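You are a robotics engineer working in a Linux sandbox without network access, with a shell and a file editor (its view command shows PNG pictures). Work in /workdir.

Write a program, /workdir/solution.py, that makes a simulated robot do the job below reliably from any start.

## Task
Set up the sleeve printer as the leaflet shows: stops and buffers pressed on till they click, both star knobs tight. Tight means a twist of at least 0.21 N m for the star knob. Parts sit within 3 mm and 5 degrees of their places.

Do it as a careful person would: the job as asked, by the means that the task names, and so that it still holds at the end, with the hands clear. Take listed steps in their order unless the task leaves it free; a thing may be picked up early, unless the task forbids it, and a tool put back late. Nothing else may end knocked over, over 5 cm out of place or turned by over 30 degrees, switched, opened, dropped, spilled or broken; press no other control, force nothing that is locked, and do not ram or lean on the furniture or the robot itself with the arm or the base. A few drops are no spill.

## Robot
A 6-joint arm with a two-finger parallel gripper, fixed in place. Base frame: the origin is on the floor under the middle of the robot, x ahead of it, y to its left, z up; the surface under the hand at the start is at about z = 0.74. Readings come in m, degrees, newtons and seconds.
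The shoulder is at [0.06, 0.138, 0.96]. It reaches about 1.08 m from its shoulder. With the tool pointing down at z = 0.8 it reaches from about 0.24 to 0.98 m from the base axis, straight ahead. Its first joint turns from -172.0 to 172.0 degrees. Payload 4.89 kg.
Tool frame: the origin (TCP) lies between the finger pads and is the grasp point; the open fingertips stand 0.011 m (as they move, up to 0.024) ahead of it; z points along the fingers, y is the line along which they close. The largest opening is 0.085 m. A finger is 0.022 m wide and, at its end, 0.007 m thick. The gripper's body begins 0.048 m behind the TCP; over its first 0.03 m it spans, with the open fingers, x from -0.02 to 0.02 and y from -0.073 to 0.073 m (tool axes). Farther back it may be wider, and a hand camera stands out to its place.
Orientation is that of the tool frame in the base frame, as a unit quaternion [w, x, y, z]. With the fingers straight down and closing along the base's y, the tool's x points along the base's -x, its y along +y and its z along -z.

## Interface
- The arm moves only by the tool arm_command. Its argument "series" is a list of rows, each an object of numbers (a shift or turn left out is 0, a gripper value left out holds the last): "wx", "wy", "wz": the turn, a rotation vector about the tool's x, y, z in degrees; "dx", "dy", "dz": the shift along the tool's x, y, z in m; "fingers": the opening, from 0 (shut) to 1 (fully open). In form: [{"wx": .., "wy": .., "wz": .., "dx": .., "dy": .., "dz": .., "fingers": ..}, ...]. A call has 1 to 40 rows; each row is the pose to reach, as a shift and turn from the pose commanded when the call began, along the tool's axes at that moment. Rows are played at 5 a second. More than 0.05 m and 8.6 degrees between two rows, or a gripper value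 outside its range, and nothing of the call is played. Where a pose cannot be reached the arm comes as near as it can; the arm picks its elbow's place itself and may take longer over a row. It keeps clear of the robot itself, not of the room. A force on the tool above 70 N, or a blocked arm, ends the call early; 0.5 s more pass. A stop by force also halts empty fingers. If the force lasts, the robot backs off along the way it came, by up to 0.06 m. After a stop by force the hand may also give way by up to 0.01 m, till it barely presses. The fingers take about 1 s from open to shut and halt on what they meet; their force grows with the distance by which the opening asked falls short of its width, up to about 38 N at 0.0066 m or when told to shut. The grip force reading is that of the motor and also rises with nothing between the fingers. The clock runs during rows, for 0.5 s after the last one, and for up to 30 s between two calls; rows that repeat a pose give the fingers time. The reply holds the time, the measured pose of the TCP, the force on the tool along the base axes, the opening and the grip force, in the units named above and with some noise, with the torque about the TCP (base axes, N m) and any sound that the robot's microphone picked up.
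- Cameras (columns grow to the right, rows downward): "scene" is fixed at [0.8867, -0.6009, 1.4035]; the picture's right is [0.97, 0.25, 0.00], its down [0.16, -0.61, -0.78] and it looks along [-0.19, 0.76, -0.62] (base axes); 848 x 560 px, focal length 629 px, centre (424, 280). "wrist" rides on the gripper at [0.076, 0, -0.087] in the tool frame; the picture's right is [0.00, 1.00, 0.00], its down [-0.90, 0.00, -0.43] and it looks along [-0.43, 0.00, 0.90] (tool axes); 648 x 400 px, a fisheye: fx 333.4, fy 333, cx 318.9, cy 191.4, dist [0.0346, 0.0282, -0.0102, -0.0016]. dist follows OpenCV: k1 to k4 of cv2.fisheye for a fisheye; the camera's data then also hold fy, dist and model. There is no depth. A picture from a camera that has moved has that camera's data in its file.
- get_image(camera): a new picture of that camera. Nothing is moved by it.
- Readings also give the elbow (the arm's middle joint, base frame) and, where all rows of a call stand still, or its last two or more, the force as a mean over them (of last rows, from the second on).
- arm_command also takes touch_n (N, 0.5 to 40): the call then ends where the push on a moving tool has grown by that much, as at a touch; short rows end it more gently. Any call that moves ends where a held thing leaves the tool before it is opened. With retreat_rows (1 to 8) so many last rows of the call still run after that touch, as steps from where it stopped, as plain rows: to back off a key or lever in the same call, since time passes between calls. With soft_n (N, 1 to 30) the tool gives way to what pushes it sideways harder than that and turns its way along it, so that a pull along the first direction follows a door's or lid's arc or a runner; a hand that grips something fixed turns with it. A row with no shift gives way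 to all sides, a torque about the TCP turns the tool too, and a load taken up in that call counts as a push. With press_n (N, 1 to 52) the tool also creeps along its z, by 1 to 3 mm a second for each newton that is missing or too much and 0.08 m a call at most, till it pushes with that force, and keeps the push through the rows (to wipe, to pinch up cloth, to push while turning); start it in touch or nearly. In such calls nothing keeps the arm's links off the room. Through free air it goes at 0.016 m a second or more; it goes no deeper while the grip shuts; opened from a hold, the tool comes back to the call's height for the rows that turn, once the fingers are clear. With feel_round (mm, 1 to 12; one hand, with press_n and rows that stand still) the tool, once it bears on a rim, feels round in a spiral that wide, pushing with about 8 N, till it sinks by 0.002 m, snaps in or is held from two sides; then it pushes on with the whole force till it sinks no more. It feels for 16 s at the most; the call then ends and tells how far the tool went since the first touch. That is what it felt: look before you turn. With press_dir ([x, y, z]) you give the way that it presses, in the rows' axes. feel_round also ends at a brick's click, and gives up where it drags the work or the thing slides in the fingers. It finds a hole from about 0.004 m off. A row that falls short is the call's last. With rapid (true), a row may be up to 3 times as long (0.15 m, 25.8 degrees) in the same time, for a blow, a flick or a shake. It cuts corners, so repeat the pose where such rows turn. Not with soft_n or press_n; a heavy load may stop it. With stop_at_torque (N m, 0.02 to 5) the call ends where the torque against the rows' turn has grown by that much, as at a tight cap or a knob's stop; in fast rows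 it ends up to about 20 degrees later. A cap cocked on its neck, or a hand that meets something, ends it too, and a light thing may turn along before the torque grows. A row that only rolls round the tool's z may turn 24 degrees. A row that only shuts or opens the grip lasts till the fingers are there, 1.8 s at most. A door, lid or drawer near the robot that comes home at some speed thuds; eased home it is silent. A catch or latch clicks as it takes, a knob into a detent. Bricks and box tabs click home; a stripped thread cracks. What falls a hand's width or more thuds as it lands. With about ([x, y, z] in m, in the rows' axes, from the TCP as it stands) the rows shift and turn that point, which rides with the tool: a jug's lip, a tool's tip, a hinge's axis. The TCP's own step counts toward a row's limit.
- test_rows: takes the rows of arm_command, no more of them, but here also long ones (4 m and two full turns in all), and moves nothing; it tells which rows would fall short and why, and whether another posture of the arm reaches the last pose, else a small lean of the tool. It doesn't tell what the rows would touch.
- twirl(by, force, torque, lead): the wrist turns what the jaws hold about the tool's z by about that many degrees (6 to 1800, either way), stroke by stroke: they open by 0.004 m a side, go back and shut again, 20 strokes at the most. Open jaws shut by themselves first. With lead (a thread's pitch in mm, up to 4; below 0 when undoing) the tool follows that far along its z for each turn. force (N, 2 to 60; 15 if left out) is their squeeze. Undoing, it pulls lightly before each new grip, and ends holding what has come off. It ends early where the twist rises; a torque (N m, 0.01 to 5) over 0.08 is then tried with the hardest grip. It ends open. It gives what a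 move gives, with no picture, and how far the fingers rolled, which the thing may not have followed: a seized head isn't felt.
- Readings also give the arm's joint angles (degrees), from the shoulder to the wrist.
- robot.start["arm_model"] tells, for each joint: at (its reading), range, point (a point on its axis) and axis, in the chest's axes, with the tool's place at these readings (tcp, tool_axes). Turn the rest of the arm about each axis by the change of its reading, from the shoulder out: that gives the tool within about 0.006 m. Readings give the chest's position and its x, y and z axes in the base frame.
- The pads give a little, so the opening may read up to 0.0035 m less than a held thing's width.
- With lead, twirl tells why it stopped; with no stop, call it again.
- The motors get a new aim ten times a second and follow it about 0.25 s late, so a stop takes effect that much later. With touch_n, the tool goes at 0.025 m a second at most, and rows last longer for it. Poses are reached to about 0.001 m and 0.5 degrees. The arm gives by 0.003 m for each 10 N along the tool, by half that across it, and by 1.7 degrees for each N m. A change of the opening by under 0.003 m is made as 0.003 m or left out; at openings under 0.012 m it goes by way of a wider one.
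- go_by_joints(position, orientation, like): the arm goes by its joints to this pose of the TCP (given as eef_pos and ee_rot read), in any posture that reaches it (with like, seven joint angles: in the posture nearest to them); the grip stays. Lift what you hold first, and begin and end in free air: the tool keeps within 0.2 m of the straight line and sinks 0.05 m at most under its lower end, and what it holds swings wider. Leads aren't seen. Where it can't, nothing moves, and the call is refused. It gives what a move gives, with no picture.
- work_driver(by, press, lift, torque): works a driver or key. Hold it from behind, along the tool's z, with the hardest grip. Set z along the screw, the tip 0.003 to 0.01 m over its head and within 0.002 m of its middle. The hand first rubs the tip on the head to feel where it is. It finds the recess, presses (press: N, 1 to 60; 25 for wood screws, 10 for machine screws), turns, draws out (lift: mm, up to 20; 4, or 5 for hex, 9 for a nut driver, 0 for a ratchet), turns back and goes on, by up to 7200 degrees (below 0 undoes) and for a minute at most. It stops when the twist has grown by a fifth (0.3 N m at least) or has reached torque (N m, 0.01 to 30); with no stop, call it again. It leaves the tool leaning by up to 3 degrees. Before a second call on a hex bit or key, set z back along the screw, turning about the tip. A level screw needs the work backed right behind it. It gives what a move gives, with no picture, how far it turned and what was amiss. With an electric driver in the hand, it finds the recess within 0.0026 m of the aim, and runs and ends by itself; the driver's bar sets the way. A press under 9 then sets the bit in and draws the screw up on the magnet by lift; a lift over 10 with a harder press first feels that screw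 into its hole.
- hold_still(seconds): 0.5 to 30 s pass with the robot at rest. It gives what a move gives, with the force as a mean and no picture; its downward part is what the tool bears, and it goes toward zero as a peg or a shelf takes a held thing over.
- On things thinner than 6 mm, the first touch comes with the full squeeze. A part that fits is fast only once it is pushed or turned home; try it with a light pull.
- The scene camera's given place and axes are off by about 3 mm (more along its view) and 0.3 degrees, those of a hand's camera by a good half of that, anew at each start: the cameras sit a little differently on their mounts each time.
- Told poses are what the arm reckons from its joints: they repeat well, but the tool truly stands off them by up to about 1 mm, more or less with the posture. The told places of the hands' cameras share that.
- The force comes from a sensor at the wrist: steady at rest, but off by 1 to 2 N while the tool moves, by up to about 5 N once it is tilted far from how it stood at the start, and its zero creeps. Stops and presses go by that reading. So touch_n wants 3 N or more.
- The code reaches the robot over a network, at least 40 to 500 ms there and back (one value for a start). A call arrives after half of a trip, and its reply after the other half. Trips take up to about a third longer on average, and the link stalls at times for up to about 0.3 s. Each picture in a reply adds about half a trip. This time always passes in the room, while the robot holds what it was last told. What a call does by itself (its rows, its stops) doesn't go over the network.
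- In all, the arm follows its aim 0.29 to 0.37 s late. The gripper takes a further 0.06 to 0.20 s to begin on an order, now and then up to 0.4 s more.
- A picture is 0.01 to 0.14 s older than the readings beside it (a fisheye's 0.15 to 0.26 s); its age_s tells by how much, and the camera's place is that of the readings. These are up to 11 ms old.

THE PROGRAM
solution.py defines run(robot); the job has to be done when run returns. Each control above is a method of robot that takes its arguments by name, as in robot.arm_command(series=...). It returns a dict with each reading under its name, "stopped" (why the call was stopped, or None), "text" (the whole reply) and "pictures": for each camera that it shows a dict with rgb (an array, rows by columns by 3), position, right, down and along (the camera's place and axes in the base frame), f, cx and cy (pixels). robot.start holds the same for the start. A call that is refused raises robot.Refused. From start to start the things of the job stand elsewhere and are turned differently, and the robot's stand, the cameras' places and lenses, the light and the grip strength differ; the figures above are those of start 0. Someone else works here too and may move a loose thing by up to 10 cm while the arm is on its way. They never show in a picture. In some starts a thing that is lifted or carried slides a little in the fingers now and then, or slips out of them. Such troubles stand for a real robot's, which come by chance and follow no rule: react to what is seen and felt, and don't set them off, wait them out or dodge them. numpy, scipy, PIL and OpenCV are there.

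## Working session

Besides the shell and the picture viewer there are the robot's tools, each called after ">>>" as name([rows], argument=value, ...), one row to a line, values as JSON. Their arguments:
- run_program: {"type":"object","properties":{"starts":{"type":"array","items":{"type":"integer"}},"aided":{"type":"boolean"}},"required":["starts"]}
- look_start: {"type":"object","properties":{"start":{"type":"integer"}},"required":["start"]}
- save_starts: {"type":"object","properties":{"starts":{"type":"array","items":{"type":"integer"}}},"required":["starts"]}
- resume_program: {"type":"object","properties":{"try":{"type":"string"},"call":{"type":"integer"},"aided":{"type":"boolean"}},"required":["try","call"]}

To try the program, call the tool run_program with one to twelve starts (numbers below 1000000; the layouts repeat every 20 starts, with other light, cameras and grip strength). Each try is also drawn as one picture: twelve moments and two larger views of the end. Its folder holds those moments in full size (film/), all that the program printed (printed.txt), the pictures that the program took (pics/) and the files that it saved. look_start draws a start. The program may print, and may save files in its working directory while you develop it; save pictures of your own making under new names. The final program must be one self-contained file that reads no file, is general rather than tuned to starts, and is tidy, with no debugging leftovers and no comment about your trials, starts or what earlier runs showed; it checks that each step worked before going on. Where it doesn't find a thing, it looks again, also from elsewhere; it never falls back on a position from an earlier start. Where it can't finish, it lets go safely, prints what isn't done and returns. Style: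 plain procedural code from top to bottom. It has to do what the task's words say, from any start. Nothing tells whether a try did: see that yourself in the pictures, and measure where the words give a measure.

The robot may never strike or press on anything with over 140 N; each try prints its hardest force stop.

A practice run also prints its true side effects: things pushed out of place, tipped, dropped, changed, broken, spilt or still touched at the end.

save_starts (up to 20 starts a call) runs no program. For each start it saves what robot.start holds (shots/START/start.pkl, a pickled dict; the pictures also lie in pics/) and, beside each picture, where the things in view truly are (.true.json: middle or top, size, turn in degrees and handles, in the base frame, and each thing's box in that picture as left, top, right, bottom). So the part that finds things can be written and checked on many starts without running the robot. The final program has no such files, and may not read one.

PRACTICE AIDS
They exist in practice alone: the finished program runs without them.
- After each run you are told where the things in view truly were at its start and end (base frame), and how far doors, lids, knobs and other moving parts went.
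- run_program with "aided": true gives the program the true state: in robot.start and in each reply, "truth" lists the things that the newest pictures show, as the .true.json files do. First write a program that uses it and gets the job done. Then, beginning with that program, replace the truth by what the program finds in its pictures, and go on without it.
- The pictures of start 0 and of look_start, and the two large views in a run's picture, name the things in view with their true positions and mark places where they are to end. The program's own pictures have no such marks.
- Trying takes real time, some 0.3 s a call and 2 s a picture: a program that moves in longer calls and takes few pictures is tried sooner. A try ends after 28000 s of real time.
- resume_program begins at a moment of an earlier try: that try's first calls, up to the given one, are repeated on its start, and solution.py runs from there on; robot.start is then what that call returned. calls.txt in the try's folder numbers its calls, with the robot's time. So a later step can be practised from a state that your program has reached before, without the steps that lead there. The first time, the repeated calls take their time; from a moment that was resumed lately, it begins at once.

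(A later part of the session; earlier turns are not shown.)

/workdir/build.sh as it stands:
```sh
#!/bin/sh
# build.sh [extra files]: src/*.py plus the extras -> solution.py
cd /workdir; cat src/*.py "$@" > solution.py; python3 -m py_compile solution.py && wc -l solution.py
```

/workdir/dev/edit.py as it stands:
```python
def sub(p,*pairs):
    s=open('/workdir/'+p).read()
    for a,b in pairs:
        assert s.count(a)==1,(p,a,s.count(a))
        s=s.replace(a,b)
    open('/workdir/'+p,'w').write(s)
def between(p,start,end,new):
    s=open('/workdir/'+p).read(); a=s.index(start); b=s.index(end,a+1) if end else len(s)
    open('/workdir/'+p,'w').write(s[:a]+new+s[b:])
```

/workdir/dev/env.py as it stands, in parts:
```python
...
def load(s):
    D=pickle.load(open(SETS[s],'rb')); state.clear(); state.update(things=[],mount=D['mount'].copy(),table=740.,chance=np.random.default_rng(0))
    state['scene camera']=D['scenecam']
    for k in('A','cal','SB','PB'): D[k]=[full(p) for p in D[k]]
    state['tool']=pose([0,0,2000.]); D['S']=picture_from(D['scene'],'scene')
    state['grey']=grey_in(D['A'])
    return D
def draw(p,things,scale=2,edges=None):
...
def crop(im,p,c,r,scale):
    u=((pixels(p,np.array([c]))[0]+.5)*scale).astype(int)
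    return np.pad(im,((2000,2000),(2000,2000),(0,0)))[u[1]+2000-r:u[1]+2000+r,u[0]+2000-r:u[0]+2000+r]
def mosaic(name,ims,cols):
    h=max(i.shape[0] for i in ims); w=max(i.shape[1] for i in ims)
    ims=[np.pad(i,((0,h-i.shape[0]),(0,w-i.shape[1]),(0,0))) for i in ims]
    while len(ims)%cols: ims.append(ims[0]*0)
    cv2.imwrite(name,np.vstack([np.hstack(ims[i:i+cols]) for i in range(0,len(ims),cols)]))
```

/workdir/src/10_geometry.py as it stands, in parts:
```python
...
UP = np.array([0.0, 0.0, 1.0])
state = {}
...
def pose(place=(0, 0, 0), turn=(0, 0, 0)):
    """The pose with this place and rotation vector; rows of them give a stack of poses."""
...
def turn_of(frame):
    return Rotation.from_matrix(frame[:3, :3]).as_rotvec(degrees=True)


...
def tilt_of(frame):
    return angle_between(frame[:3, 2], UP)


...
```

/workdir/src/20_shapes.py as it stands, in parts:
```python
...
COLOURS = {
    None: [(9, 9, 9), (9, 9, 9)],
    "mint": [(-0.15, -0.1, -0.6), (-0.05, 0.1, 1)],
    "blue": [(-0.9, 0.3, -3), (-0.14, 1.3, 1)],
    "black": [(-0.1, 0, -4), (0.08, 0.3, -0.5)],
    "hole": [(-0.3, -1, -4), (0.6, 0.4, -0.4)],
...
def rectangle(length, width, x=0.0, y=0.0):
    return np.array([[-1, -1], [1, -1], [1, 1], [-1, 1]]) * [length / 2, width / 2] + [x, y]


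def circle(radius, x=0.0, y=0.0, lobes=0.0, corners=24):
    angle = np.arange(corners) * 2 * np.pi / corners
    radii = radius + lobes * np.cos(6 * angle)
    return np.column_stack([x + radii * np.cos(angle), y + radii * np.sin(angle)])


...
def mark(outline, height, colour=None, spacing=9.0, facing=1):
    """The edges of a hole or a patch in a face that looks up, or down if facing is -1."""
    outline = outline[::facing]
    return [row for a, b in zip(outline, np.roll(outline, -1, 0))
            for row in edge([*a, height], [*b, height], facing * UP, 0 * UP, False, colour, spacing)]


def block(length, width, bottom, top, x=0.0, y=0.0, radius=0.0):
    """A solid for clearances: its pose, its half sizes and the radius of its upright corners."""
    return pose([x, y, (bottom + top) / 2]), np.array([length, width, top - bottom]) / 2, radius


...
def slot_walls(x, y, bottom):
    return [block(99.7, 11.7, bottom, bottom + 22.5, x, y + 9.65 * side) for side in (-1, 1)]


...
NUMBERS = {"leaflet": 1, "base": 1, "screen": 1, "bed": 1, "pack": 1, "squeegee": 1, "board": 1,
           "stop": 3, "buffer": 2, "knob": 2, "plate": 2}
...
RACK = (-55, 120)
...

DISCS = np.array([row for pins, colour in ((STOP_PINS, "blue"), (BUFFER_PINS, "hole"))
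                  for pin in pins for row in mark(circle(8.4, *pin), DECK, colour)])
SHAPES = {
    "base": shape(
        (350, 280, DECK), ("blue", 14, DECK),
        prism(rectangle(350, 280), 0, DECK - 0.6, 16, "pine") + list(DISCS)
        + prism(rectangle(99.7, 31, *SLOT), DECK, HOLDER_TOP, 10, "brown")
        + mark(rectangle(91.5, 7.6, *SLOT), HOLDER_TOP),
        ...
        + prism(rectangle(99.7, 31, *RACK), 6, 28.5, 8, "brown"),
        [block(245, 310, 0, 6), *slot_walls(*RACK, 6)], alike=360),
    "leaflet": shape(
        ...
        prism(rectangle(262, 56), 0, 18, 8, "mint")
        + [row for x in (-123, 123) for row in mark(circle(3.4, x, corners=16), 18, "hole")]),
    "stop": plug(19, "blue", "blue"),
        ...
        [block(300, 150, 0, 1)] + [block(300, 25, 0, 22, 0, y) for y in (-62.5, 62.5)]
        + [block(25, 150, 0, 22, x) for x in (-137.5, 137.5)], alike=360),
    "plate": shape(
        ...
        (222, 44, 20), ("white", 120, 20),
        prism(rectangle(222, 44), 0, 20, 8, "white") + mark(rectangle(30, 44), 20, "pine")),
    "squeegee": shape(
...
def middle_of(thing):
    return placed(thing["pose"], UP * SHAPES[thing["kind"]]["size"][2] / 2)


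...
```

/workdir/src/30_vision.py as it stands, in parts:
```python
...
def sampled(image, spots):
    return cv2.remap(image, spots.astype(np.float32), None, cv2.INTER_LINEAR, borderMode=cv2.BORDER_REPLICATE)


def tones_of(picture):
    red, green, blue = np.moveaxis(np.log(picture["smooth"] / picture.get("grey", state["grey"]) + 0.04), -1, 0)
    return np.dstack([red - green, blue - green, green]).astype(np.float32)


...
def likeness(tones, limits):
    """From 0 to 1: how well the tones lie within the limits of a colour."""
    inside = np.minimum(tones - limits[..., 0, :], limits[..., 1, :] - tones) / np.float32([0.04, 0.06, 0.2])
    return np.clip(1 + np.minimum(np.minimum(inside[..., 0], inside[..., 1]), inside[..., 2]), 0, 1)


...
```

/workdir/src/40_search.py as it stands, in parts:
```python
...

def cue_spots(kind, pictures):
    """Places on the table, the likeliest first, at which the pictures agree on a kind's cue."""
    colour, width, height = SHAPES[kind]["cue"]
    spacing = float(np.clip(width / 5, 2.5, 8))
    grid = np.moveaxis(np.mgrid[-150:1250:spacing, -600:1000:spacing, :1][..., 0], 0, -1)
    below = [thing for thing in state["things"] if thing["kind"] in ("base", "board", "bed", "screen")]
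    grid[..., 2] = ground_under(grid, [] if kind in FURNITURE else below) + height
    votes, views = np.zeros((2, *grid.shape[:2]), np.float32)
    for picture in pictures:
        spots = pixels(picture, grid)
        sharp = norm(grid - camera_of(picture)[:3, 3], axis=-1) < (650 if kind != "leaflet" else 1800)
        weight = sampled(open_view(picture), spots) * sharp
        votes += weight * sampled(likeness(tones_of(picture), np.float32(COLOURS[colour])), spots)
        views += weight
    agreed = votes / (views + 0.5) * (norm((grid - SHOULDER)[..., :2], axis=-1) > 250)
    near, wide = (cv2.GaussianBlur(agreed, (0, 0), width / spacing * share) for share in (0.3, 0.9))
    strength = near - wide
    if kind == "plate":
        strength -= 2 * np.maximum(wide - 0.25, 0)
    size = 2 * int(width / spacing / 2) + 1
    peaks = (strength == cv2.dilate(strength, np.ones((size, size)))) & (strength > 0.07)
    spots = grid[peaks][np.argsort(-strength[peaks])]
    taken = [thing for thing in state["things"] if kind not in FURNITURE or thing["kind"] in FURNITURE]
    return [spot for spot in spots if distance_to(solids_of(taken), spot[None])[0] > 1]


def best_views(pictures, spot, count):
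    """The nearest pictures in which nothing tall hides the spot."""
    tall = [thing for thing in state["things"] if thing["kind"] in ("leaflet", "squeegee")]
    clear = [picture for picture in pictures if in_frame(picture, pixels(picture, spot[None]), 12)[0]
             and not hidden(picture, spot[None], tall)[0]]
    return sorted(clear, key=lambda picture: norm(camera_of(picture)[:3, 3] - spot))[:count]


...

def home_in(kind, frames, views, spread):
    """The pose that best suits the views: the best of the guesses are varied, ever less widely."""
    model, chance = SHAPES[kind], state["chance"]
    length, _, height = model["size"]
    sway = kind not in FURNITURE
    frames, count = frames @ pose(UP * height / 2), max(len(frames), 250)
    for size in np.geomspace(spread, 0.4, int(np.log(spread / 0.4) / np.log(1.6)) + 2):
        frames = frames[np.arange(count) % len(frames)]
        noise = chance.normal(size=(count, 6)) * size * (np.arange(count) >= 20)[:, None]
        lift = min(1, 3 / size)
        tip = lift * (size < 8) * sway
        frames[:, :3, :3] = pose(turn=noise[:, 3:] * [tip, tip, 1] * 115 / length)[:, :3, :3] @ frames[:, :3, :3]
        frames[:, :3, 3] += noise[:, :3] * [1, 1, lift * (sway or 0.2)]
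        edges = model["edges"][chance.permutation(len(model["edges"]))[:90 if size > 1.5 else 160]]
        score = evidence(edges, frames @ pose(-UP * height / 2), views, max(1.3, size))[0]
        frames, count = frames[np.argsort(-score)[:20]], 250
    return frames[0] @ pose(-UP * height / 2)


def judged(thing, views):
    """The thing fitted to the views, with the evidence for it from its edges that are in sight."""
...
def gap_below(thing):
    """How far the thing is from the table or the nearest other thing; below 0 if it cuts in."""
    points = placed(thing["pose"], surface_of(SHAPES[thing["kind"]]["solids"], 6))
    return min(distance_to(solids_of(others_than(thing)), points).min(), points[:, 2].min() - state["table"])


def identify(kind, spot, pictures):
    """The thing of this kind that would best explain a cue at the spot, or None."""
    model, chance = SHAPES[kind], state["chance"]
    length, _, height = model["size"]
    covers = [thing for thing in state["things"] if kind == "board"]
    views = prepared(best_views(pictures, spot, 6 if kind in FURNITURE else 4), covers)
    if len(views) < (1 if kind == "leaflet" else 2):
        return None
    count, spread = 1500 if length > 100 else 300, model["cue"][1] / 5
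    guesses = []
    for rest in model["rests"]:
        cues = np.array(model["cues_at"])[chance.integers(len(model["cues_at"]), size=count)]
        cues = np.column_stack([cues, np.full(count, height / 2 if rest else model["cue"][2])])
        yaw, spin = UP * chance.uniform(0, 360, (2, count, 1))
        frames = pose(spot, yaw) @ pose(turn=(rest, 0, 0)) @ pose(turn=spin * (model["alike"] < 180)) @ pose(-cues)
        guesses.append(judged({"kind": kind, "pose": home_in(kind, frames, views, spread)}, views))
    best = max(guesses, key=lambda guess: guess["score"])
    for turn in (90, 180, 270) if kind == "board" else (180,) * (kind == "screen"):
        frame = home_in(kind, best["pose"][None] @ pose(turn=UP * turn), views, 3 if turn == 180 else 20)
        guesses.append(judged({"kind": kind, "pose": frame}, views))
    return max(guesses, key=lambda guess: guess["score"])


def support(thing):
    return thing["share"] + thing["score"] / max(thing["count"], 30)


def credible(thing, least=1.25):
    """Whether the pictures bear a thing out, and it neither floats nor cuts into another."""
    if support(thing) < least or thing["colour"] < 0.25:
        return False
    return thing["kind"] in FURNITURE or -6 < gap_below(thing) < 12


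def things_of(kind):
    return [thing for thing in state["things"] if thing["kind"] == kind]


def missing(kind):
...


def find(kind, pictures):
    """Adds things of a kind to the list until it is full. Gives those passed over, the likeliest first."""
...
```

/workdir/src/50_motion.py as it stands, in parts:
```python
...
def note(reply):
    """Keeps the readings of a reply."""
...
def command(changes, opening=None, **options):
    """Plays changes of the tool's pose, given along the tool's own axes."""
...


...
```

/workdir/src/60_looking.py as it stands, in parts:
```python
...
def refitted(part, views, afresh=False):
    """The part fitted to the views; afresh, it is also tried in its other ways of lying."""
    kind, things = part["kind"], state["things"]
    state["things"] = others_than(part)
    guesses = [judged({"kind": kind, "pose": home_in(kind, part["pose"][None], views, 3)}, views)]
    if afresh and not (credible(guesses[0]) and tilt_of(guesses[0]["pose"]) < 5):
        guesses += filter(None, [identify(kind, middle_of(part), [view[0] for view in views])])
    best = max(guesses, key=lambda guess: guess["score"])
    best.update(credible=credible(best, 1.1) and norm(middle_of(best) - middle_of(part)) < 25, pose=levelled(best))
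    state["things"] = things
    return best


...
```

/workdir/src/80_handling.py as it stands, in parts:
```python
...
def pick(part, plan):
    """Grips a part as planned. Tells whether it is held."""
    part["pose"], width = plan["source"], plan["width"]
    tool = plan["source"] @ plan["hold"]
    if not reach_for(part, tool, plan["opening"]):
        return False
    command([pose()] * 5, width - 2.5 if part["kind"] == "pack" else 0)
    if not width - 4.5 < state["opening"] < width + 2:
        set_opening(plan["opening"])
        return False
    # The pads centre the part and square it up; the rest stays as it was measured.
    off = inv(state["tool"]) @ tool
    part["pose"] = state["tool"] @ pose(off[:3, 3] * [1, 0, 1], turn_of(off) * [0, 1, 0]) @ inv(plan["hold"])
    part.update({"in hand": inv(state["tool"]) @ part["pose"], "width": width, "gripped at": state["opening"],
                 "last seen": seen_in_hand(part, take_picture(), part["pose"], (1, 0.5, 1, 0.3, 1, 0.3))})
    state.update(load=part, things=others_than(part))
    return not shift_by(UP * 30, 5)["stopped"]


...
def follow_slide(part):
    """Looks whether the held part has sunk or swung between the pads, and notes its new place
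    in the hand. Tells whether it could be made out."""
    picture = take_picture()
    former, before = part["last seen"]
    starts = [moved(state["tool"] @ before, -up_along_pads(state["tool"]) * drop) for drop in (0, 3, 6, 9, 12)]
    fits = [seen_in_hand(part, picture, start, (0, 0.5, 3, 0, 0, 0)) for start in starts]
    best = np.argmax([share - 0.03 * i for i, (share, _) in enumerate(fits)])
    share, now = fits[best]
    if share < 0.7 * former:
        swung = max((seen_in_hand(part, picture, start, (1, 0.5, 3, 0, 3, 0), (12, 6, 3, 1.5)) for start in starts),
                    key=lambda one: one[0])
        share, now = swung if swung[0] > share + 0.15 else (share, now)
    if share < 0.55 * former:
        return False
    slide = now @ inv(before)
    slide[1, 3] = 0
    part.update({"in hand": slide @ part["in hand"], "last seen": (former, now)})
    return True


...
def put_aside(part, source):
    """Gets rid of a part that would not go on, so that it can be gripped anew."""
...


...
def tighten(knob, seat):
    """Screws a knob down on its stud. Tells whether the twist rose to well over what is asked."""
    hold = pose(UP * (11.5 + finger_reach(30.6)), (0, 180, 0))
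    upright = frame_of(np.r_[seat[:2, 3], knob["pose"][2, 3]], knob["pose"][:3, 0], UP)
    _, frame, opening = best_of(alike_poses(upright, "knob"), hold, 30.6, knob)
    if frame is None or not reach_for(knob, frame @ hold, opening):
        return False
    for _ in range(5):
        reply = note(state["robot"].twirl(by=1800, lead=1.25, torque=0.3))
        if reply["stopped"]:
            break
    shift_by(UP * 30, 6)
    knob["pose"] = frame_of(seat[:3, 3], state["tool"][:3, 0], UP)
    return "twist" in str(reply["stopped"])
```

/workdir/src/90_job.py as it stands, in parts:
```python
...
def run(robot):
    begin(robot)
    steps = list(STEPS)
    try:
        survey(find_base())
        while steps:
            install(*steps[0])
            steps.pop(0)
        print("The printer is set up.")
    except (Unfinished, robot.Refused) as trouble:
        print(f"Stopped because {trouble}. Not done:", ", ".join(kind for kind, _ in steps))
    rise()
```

```bash
cd /workdir && python3 - <<'E'
exec(open('dev/edit.py').read())
sub('src/80_handling.py',('if share < 0.8 * former:','if share < 0.7 * former:'))
E
cat > dev/t15.py <<'E'
exec(open('/workdir/dev/env.py').read())
REF=pickle.load(open('dev/ref.pkl','rb')); ims=[]
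for s in (2,4,11,12,16,17):
    D=load(s); find('leaflet',[D['S']]); pics=D['A']+D['cal']+D['PB']
    for k in ('base','screen','bed','pack','squeegee','board','stop','buffer','knob'): find(k,pics)
    R=[r for r in REF[s] if r['kind']=='plate']
    out=[]
    for cue in (("hole",9.5,9),("steel",24,9)):
        SHAPES['plate']['cue']=cue; sp=np.array(cue_spots('plate',pics))
        for r in R:
            d=norm((sp-middle_of(r))[:,:2],axis=1); i=np.flatnonzero(d<8)
            out.append((cue[0],int(i[0]) if len(i) else None,round(d.min())))
    print(s,[k for k in NUMBERS if missing(k)],out,[middle_of(r)[2] for r in R])
    for r in R:
        for p in best_views(pics,middle_of(r),3): ims.append(crop(draw(p,[],3),p,middle_of(r),100,3))
mosaic('v/a.png',ims,6)
E
python3 dev/t15.py
```

```text
2 ['plate'] [('hole', 11, 2), ('hole', 21, 1), ('steel', None, 14), ('steel', None, 12)] [np.float64(750.0), np.float64(750.0)]
4 ['board', 'plate'] [('hole', 18, 4), ('hole', 36, 3), ('steel', None, 16), ('steel', None, 8)] [np.float64(750.0), np.float64(750.0)]
11 ['plate'] [('hole', 0, 1), ('hole', 1, 1), ('steel', None, 11), ('steel', None, 11)] [np.float64(750.0), np.float64(750.0)]
12 ['plate'] [('hole', 4, 1), ('hole', 17, 2), ('steel', None, 13), ('steel', None, 11)] [np.float64(750.0), np.float64(750.0)]
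16 ['plate'] [('hole', 7, 3), ('hole', 0, 1), ('steel', None, 120), ('steel', None, 14)] [np.float64(748.9276990028609), np.float64(750.0)]
17 ['plate'] [('hole', 1, 0), ('hole', 10, 1), ('steel', None, 15), ('steel', None, 12)] [np.float64(750.0), np.float64(750.0)]
```

View /workdir/v/a.png

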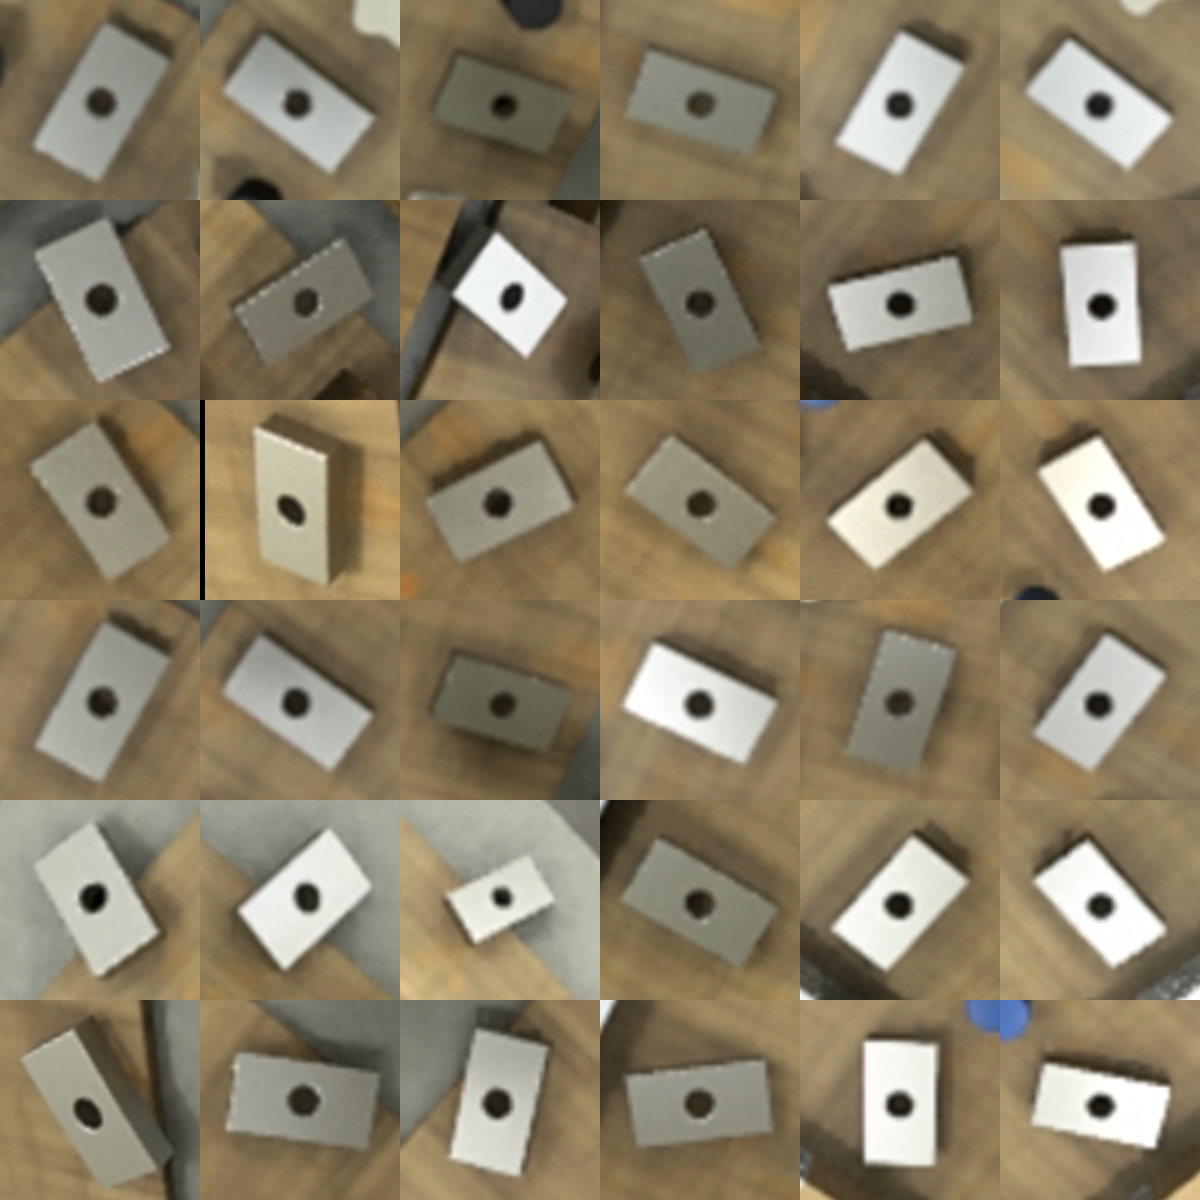

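```bash
cd /workdir && python3 - <<'E'
exec(open('dev/edit.py').read())
sub('src/40_search.py',('''        votes += weight * sampled(likeness(tones_of(picture), np.float32(COLOURS[colour])), spots)
''','''        tones = sampled(tones_of(picture), spots)
        votes += weight * (pits(tones[..., 2]) if colour == "hole" else likeness(tones, np.float32(COLOURS[colour])))
'''),('''    if kind == "plate":
        strength -= 2 * np.maximum(wide - 0.25, 0)
''',''),('''def cue_spots(''','''def pits(brightness):
    """From 0 to 1: how much darker each place is than all of a small ring around it."""
    ring = cv2.circle(np.zeros((9, 9), np.uint8), (4, 4), 4, 1)
    return np.clip(2.5 * (cv2.erode(brightness, ring) - brightness), 0, 1)


def cue_spots('''))
E
sed -i 's/for cue in (("hole",9.5,9),("steel",24,9)):/for cue in (("hole",9.5,9),):/; s/for s in (2,4,11,12,16,17):/for s in map(int,sys.argv[1:]):/; s/^mosaic.*//; s/out,\[middle_of.*/out,len(sp))/' dev/t15.py
export OMP_NUM_THREADS=1; (python3 dev/t15.py 0 1 2 4 5 8 9 10 & python3 dev/t15.py 11 12 14 15 16 17 18 27; wait)
```

```text
bash:  4117 Killed                     python3 dev/t15.py 11 12 14 15 16 17 18 27
```

```bash
cd /workdir && sed -i '/for r in R:$/{N;/best_views/d}' dev/t15.py && sed -i 's/\[u\[1\]+2000-r:u\[1\]+2000+r,u\[0\]+2000-r:u\[0\]+2000+r\]$/&.copy()/' dev/env.py && cat dev/t15.py | tail -5; export OMP_NUM_THREADS=1; (python3 -u dev/t15.py 0 1 2 4 5 8 9 10 & python3 -u dev/t15.py 11 12 14 15 16 17 18 27; wait)
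```

```text
        for r in R:
            d=norm((sp-middle_of(r))[:,:2],axis=1); i=np.flatnonzero(d<8)
            out.append((cue[0],int(i[0]) if len(i) else None,round(d.min())))
    print(s,[k for k in NUMBERS if missing(k)],out,len(sp))

11 ['plate'] [('hole', 0, 1), ('hole', 1, 1)] 25
0 ['plate'] [('hole', 1, 1), ('hole', 0, 1)] 33
1 ['plate'] [('hole', 1, 2), ('hole', 0, 1)] 42
12 ['plate'] [('hole', 0, 1), ('hole', 1, 2)] 25
2 ['plate'] [('hole', 1, 2), ('hole', 0, 1)] 29
14 ['plate'] [('hole', 0, 2), ('hole', 1, 1)] 26
4 ['board', 'plate'] [('hole', 1, 4), ('hole', 2, 3)] 30
5 ['plate'] [('hole', 0, 0), ('hole', 1, 1)] 35
15 ['plate'] [('hole', 1, 2), ('hole', 0, 0)] 28
8 ['plate'] [('hole', 0, 1), ('hole', 1, 1)] 35
16 ['plate'] [('hole', 1, 3), ('hole', 0, 1)] 32
9 ['plate'] [('hole', 1, 1), ('hole', 0, 0)] 31
17 ['plate'] [('hole', 0, 0), ('hole', 1, 1)] 22
18 ['plate'] [('hole', 0, 0), ('hole', 1, 1)] 37
10 ['bed', 'buffer', 'plate'] [('hole', 1, 2), ('hole', 0, 2)] 22
27 ['plate'] [('hole', 1, 1), ('hole', 0, 1)] 26
```

```bash
cd /workdir && cat > dev/t16.py <<'E'
exec(open('/workdir/dev/env.py').read())
REF=pickle.load(open('dev/ref.pkl','rb')); ims=[]
for s in (10,4):
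    D=load(s); find('leaflet',[D['S']]); pics=D['A']+D['cal']+D['PB']
    for k in list(NUMBERS)[1:]:
        d=find(k,pics)
        if missing(k):
            R=[dict(r,kind=k) for r in REF[s] if r['kind'].replace('parts ','')==k]
            print(s,k,[(middle_of(r),r['tilt']) for r in R],[(middle_of(t),round(tilt_of(t['pose'])),round(float(support(t)),2),round(float(t['colour']),2),round(gap_below(t))) for t in d[:3]])
            r=max(R,key=lambda r:min([norm(middle_of(r)-middle_of(t)) for t in things_of(k)],default=0))
            z=1.2 if k in('bed','board') else 4
            for p in best_views(pics,middle_of(r),4): ims.append(crop(draw(p,d[:1]+state['things'],z),p,middle_of(r),160,z))
mosaic('v/a.png',ims,4)
E
python3 dev/t16.py
```

```text
10 bed [(array([441.41, 482.39, 755.  ]), 0)] [(array([379.3 , 420.42, 756.22]), 0, 0.81, 0.47, 7)]
10 buffer [(array([782., 199., 749.]), 88), (array([776.33,  22.92, 756.  ]), 0)] [(array([789.75, 193.15, 746.82]), 31, 1.14, 0.83, -6), (array([206.96, 386.95, 745.82]), 23, 0.66, 0.88, -7), (array([124.89, 262.84, 751.47]), 90, 0.38, 1.0, 2)]
4 board [(array([912.33, -85.52, 742.5 ]), 0)] [(array([912.6 , -85.23, 742.11]), 0, 1.22, 0.66, -1), (array([404.62, 439.77, 741.85]), 0, 0.38, 0.62, -10)]
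```

View /workdir/v/a.png

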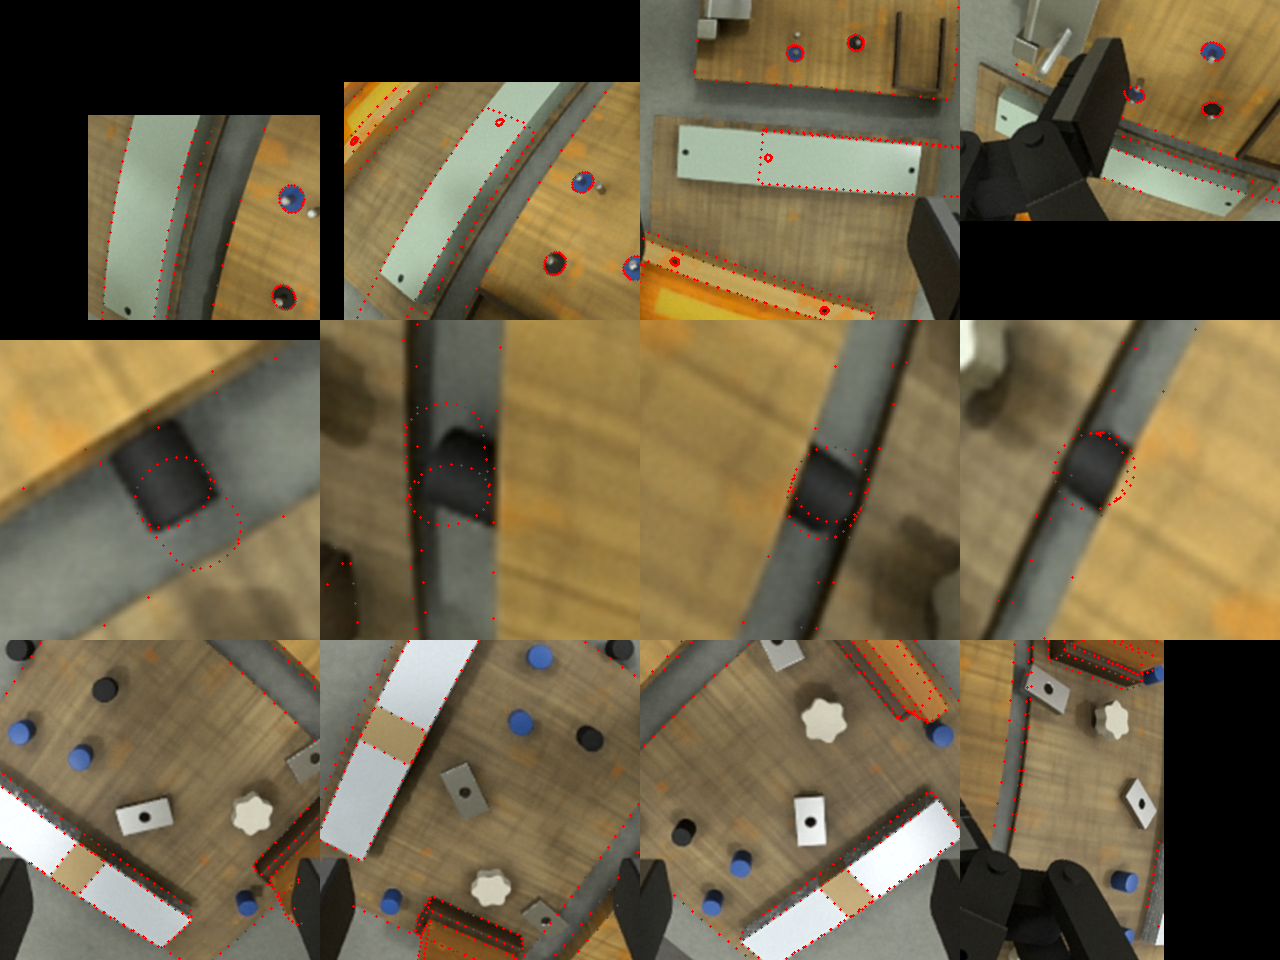

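```bash
cd /workdir && python3 - <<'E'
exec(open('dev/edit.py').read())
sub('src/40_search.py',
('def home_in(kind, frames, views, spread):','def home_in(kind, frames, views, spread, tips=True):'),
('tip = lift * (size < 8) * sway','tip = lift * (size < 8) * sway * tips'),
('home_in(kind, frames, views, spread)}, views))','home_in(kind, frames, views, spread, rest != 90)}, views))'),
('def credible(thing, least=1.25):','def credible(thing, expected=False):'),
('    if support(thing) < least or','    least = 1.1 if expected or SHAPES[thing["kind"]]["size"][0] > 200 else 1.25\n    if support(thing) < least or'))
sub('src/60_looking.py',('credible(best, 1.1)','credible(best, expected=True)'))
sub('src/20_shapes.py',
('''for row in mark(circle(3.4, x, corners=16), 18, "hole")]),''','''for row in mark(circle(3.4, x, corners=16), 18, "hole")],
        cues_at=ALONG),'''),
('''mark(rectangle(30, 44), 20, "pine")),''','''mark(rectangle(30, 44), 20, "pine"),
        cues_at=ALONG),'''),
('''for x in (-137.5, 137.5)], alike=360),''','''for x in (-137.5, 137.5)], alike=360, cues_at=ALONG),'''),
('''[block(245, 310, 0, 6), *slot_walls(*RACK, 6)], alike=360),''','''[block(245, 310, 0, 6), *slot_walls(*RACK, 6)], alike=360),'''),
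('''DISCS = np''','''ALONG = [(x, 0) for x in (-80, -40, 0, 0, 40, 80)]

DISCS = np'''))
sub('src/80_handling.py',('width - 2.5 if part','width - 3 if part'))
sub('src/90_job.py',('''", ".join(kind for kind, _ in steps))
''','''", ".join(kind for kind, _ in steps))
        if state["load"]:
            put_aside(state["load"], state["load"]["pose"])
'''))
E
cat > dev/exp3.py <<'E'

def run(robot):
    state.update(robot=robot,clicks=0); note(robot.start); T0=state['tool']
    def show(l):
        r=note(robot.hold_still(seconds=1)); print(l,round(turn_of(inv(T0)@state['tool'])[2],1),r['wrist_torque'],r['force'],r['width'],r['stopped'],[x for x in r['text'].split('\n') if 'heard' in x])
    show('open'); command([pose()]*6,0); show('shut')
    for i in range(14):
        r=command([pose(turn=(0,0,1))]*3); show(i)
        if abs(r['wrist_torque'][2])>0.5: break
    command([pose()]*6,44); show('open')
E
./build.sh dev/exp3.py; export OMP_NUM_THREADS=1;  (python3 -u dev/t10.py A+cal+PB 0 1 2 4 5 8 9 10 & python3 -u dev/t10.py A+cal+PB 11 12 14 15 16 17 18 27; wait)
```

```text
1389 solution.py
0 18 ['bed off 36']
11 19 []
1 21 []
12 39 []
2 22 []
14 20 []
4 20 []
5 20 []
15 26 ['bed MISSING [(42, 0.6, 0.42, 0.58, 2)]']
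8 18 []
16 18 []
17 18 []
9 29 ['buffer MISSING [(729, 0.65, 0.5, 0.7, 2), (6, 0.49, 0.62, 0.98, -6)]']
18 23 []
10 26 ['bed MISSING [(91, 0.57, 0.26, 0.49, 6)]', 'buffer MISSING [(8, 0.56, 0.55, 0.81, -4), (608, 0.54, 0.32, 0.98, 2)]']
27 19 []
```

>>> resume_program(try="012_start2", call=534)

```text
start 2: the program ran to its end; ended at 1476 s after 19 calls; force stops 0; side effects: none; picture: runs/013_start2/film.png
truly, at the start (base frame, m): printer base middle [0.64, 0.039, 0.765], turned -45.0 degrees; printing bed middle [0.457, 0.244, 0.755], turned 33.0 degrees; orange screen middle [0.336, 0.396, 0.757], turned -136.0 degrees; clamp plate middle [0.816, -0.152, 0.75], turned -43.0 degrees; clamp plate middle [0.874, -0.207, 0.75], turned -43.0 degrees; small squeegee middle [0.928, -0.077, 0.788], turned -43.0 degrees; blank sleeve pack middle [1.008, -0.244, 0.756], turned 18.0 degrees; register stop middle [0.744, -0.236, 0.755], turned -32.0 degrees; register stop middle [0.945, -0.162, 0.755], turned -46.0 degrees; register stop middle [0.798, -0.297, 0.755], turned 127.0 degrees; rubber buffer middle [0.796, -0.187, 0.756], turned -176.0 degrees; rubber buffer middle [0.842, -0.275, 0.756], turned 107.0 degrees; star knob middle [0.855, -0.119, 0.758], turned 92.0 degrees; star knob middle [0.891, -0.156, 0.758], turned 143.0 degrees; hinge plate middle [0.72, 0.119, 0.787], turned to -0.0 degrees (shut 0.0, open 100.0); screen board middle [0.395, 0.277, 0.743], turned -48.0 degrees
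truly, at the end (base frame, m): printer base middle [0.64, 0.039, 0.765], turned -45.0 degrees; orange screen middle [0.667, 0.066, 0.798], turned -45.0 degrees; clamp plate middle [0.647, 0.174, 0.814], turned -44.0 degrees; clamp plate middle [0.774, 0.047, 0.814], turned -45.0 degrees; small squeegee middle [0.928, -0.077, 0.788], turned -43.0 degrees; blank sleeve pack middle [1.008, -0.244, 0.756], turned 18.0 degrees; star knob middle [0.647, 0.174, 0.83], turned 177.0 degrees; star knob middle [0.891, -0.156, 0.758], turned 143.0 degrees; hinge plate middle [0.719, 0.119, 0.787], turned to -0.0 degrees (shut 0.0, open 100.0); printer leaflet middle [0.909, 0.263, 0.873], turned -32.0 degrees; screen board middle [0.395, 0.277, 0.743], turned -48.0 degrees
truly, parts that move: hinge plate turns from 0 (shut) to 100 (open) degrees: -0 at the start, -0 to -0 on the way, -0 at the end
open -0.0 [0.09, -0.13, -0.01] [-0.9, -0.5, 0.0] 0.0439 None []
shut 0.2 [0.06, 0.08, -0.06] [0.5, -0.4, 0.0] 0.0288 None []
0 0.7 [0.33, -0.1, -0.05] [0.3, -1.8, 0.2] 0.0284 None []
1 1.5 [0.24, -0.33, 0.15] [-1.9, -0.9, 1.1] 0.0284 None []
2 2.7 [-0.04, -0.24, 0.22] [-2.2, -1.6, 1.6] 0.0288 None []
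3 3.4 [0.27, -0.04, 0.16] [-1.2, -1.9, 1.4] 0.0288 None []
4 4.4 [0.32, -0.27, 0.23] [-1.6, -1.2, 0.2] 0.0288 None []
5 5.5 [0.01, -0.25, 0.28] [-1.7, -1.9, 0.6] 0.0288 None []
6 6.4 [0.06, -0.26, 0.35] [-2.1, -2.0, 1.2] 0.0288 None []
open 6.9 [0.1, -0.08, -0.01] [-0.6, -0.6, 0.3] 0.0439 None []
```

```bash
cd /workdir && cat > dev/exp3.py <<'E'

def run(robot):
    state.update(robot=robot,clicks=0); note(robot.start); T0=state['tool']
    def show(l,q=None):
        r=note(robot.hold_still(seconds=0.5)); print(l,round(turn_of(inv(T0)@state['tool'])[2],1),q and q['wrist_torque'][2],r['wrist_torque'][2],r['width'],[x for x in (q or r)['text'].split('\n') if 'heard' in x] or '')
    show('open'); command([pose()]*6,0); show('shut')
    for i in range(26):
        r=command([pose(turn=(0,0,1.5 if i<10 else 3))]*3); show(i,r)
        if abs(r['wrist_torque'][2])>1.6: break
    command([pose()]*6,44); show('open')
E
./build.sh dev/exp3.py
```

```text
1389 solution.py
```

>>> resume_program(try="012_start2", call=534)

```text
start 2: the program ran to its end; ended at 1521 s after 57 calls; force stops 0; side effects: none; picture: runs/014_start2/film.png
truly, at the start (base frame, m): printer base middle [0.64, 0.039, 0.765], turned -45.0 degrees; printing bed middle [0.457, 0.244, 0.755], turned 33.0 degrees; orange screen middle [0.336, 0.396, 0.757], turned -136.0 degrees; clamp plate middle [0.816, -0.152, 0.75], turned -43.0 degrees; clamp plate middle [0.874, -0.207, 0.75], turned -43.0 degrees; small squeegee middle [0.928, -0.077, 0.788], turned -43.0 degrees; blank sleeve pack middle [1.008, -0.244, 0.756], turned 18.0 degrees; register stop middle [0.744, -0.236, 0.755], turned -32.0 degrees; register stop middle [0.945, -0.162, 0.755], turned -46.0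 degrees; register stop middle [0.798, -0.297, 0.755], turned 127.0 degrees; rubber buffer middle [0.796, -0.187, 0.756], turned -176.0 degrees; rubber buffer middle [0.842, -0.275, 0.756], turned 107.0 degrees; star knob middle [0.855, -0.119, 0.758], turned 92.0 degrees; star knob middle [0.891, -0.156, 0.758], turned 143.0 degrees; hinge plate middle [0.72, 0.119, 0.787], turned to -0.0 degrees (shut 0.0, open 100.0); screen board middle [0.395, 0.277, 0.743], turned -48.0 degrees
truly, at the end (base frame, m): printer base middle [0.64, 0.039, 0.765], turned -45.0 degrees; orange screen middle [0.667, 0.066, 0.798], turned -45.0 degrees; clamp plate middle [0.647, 0.174, 0.814], turned -44.0 degrees; clamp plate middle [0.774, 0.047, 0.814], turned -45.0 degrees; small squeegee middle [0.928, -0.077, 0.788], turned -43.0 degrees; blank sleeve pack middle [1.008, -0.244, 0.756], turned 18.0 degrees; register stop middle [0.566, 0.166, 0.777], turned -50.0 degrees; star knob middle [0.647, 0.174, 0.83], turned 157.0 degrees; star knob middle [0.891, -0.156, 0.758], turned 143.0 degrees; hinge plate middle [0.719, 0.119, 0.787], turned to -0.0 degrees (shut 0.0, open 100.0); printer leaflet middle [0.909, 0.263, 0.873], turned -32.0 degrees; screen board middle [0.395, 0.277, 0.743], turned -48.0 degrees
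truly, parts that move: hinge plate turns from 0 (shut) to 100 (open) degrees: -0 at the start, -0 to -0 on the way, -0 at the end
open -0.0 None -0.01 0.0439 
shut 0.2 None 0.04 0.0288 
0 1.1 0.25 0.28 0.0284 
1 2.4 0.27 0.35 0.0288 
2 4.0 0.39 0.3 0.0288 
3 5.6 0.49 0.29 0.0288 
4 6.6 0.55 0.32 0.0288 
5 8.4 0.51 0.25 0.0288 
6 9.9 0.56 0.38 0.0288 
7 11.2 0.63 0.38 0.0288 
8 12.6 0.6 0.35 0.0288 
9 14.0 0.65 0.42 0.0288 
10 17.4 0.72 0.44 0.0288 
11 20.2 0.61 0.47 0.0292 
12 23.0 0.65 0.41 0.0295 
13 26.1 0.64 0.3 0.0301 
14 29.1 0.57 0.42 0.0304 
15 32.1 0.48 0.39 0.0311 
16 35.4 0.42 0.29 0.0317 
17 38.4 0.56 0.38 0.032 
18 41.4 0.44 0.27 0.032 
19 44.6 0.47 0.24 0.0324 
20 47.6 0.46 0.35 0.0328 
21 50.6 0.32 0.33 0.0328 
22 53.4 0.28 0.17 0.0328 
23 56.7 0.29 0.18 0.0328 
24 59.8 0.27 0.1 0.0328 
25 62.7 0.2 0.01 0.0328 
open 62.7 None -0.01 0.0436
```

```bash
cd /workdir && python3 - <<'E'
exec(open('dev/edit.py').read())
between('src/40_search.py','    for turn in (90, 180, 270) if','    return max(guesses','''    for turn in LOOK_ALIKES.get(kind, ()):
        shifts = chance.uniform(-1, 1, (800, 3)) * ((40, 40, 0) if kind == "board" else (110, 0, 0))
        frame = home_in(kind, best["pose"] @ pose(shifts, UP * turn), views, 2.5)
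        guesses.append(judged({"kind": kind, "pose": frame}, views))
''')
sub('src/40_search.py',('''def pits(''','''# Large parts are easily taken to lie shifted along their edges, or turned by these angles.
LOOK_ALIKES = {"bed": (0,), "pack": (0,), "screen": (0, 180), "board": (0, 90, 180, 270)}


def pits('''))
sub('src/80_handling.py',('torque=0.3)','torque=0.36)'))
s=open('src/20_shapes.py').read()
s=s.replace(',\n        cues_at=ALONG)',')').replace(', cues_at=ALONG)',')').replace('ALONG = [(x, 0) for x in (-80, -40, 0, 0, 40, 80)]\n\n','')
open('src/20_shapes.py','w').write(s)
E
./build.sh dev/trace.py; export OMP_NUM_THREADS=1;  (python3 -u dev/t10.py A+cal+PB 0 1 2 4 5 8 9 10 & python3 -u dev/t10.py A+cal+PB 11 12 14 15 16 17 18 27; wait); echo;  (python3 -u dev/t10.py A+cal 0 1 2 4 5 8 9 10 & python3 -u dev/t10.py A+cal 11 12 14 15 16 17 18 27; wait) | cut -c1-200
```

```text
1461 solution.py
11 18 []
0 19 []
1 19 []
12 35 []
2 20 []
14 18 []
4 18 []
5 17 []
15 23 []
8 16 []
16 17 []
9 18 []
17 16 []
18 20 []
10 22 ['buffer MISSING [(11, 0.52, 0.57, 0.83, -7), (607, 0.55, 0.33, 0.99, 4)]']
27 16 []

0 16 []
11 26 ['knob MISSING [(224, 0.49, 0.17, 0.07, -7), (281, 0.41, 0.25, 0.64, 0)]']
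1 18 []
12 31 ['knob MISSING [(6, 0.55, 0.6, 0.63, 5), (65, 0.49, 0.58, 0.43, -3)]']
2 31 ['stop off 8', 'knob MISSING [(5, 0.45, 0.63, 0.65, 4), (653, 0.45, 0.2, 0.84, 0)]']
14 13 ['knob off 8']
4 16 []
15 22 ['knob MISSING [(90, 0.44, 0.57, 0.75, -3), (162, 0.38, 0.28, 0.44, 4)]']
5 15 []
8 13 []
16 28 ['knob MISSING [(7, 0.5, 0.62, 0.64, 4), (572, 0.54, 0.36, 0.67, -2)]']
17 14 []
9 39 ['buffer MISSING [(10, 0.68, 0.67, 0.81, -7), (731, 0.65, 0.52, 0.82, 2)]', 'knob MISSING [(5, 0.39, 0.71, 0.73, 3), (481, 0.57, 0.3, 0.61, -5)]']
18 20 []
10 30 ['buffer MISSING [(12, 0.58, 0.7, 0.95, -8), (660, 0.31, 0.1, 1.0, -1)]', 'knob MISSING [(6, 0.45, 0.6, 0.62, 4), (257, 0.69, 0.29, 0.55, 2)]']
27 22 ['board MISSING [(51, 0.56, 0.32, 0.43, -1), (653, 0.32, 0.1, 0.31, -7)]', 'buffer MISSING [(812, 0.54, 0.12, 1.0, -8), (871, 0.41, -0.05, 0.65, 6)]']
```

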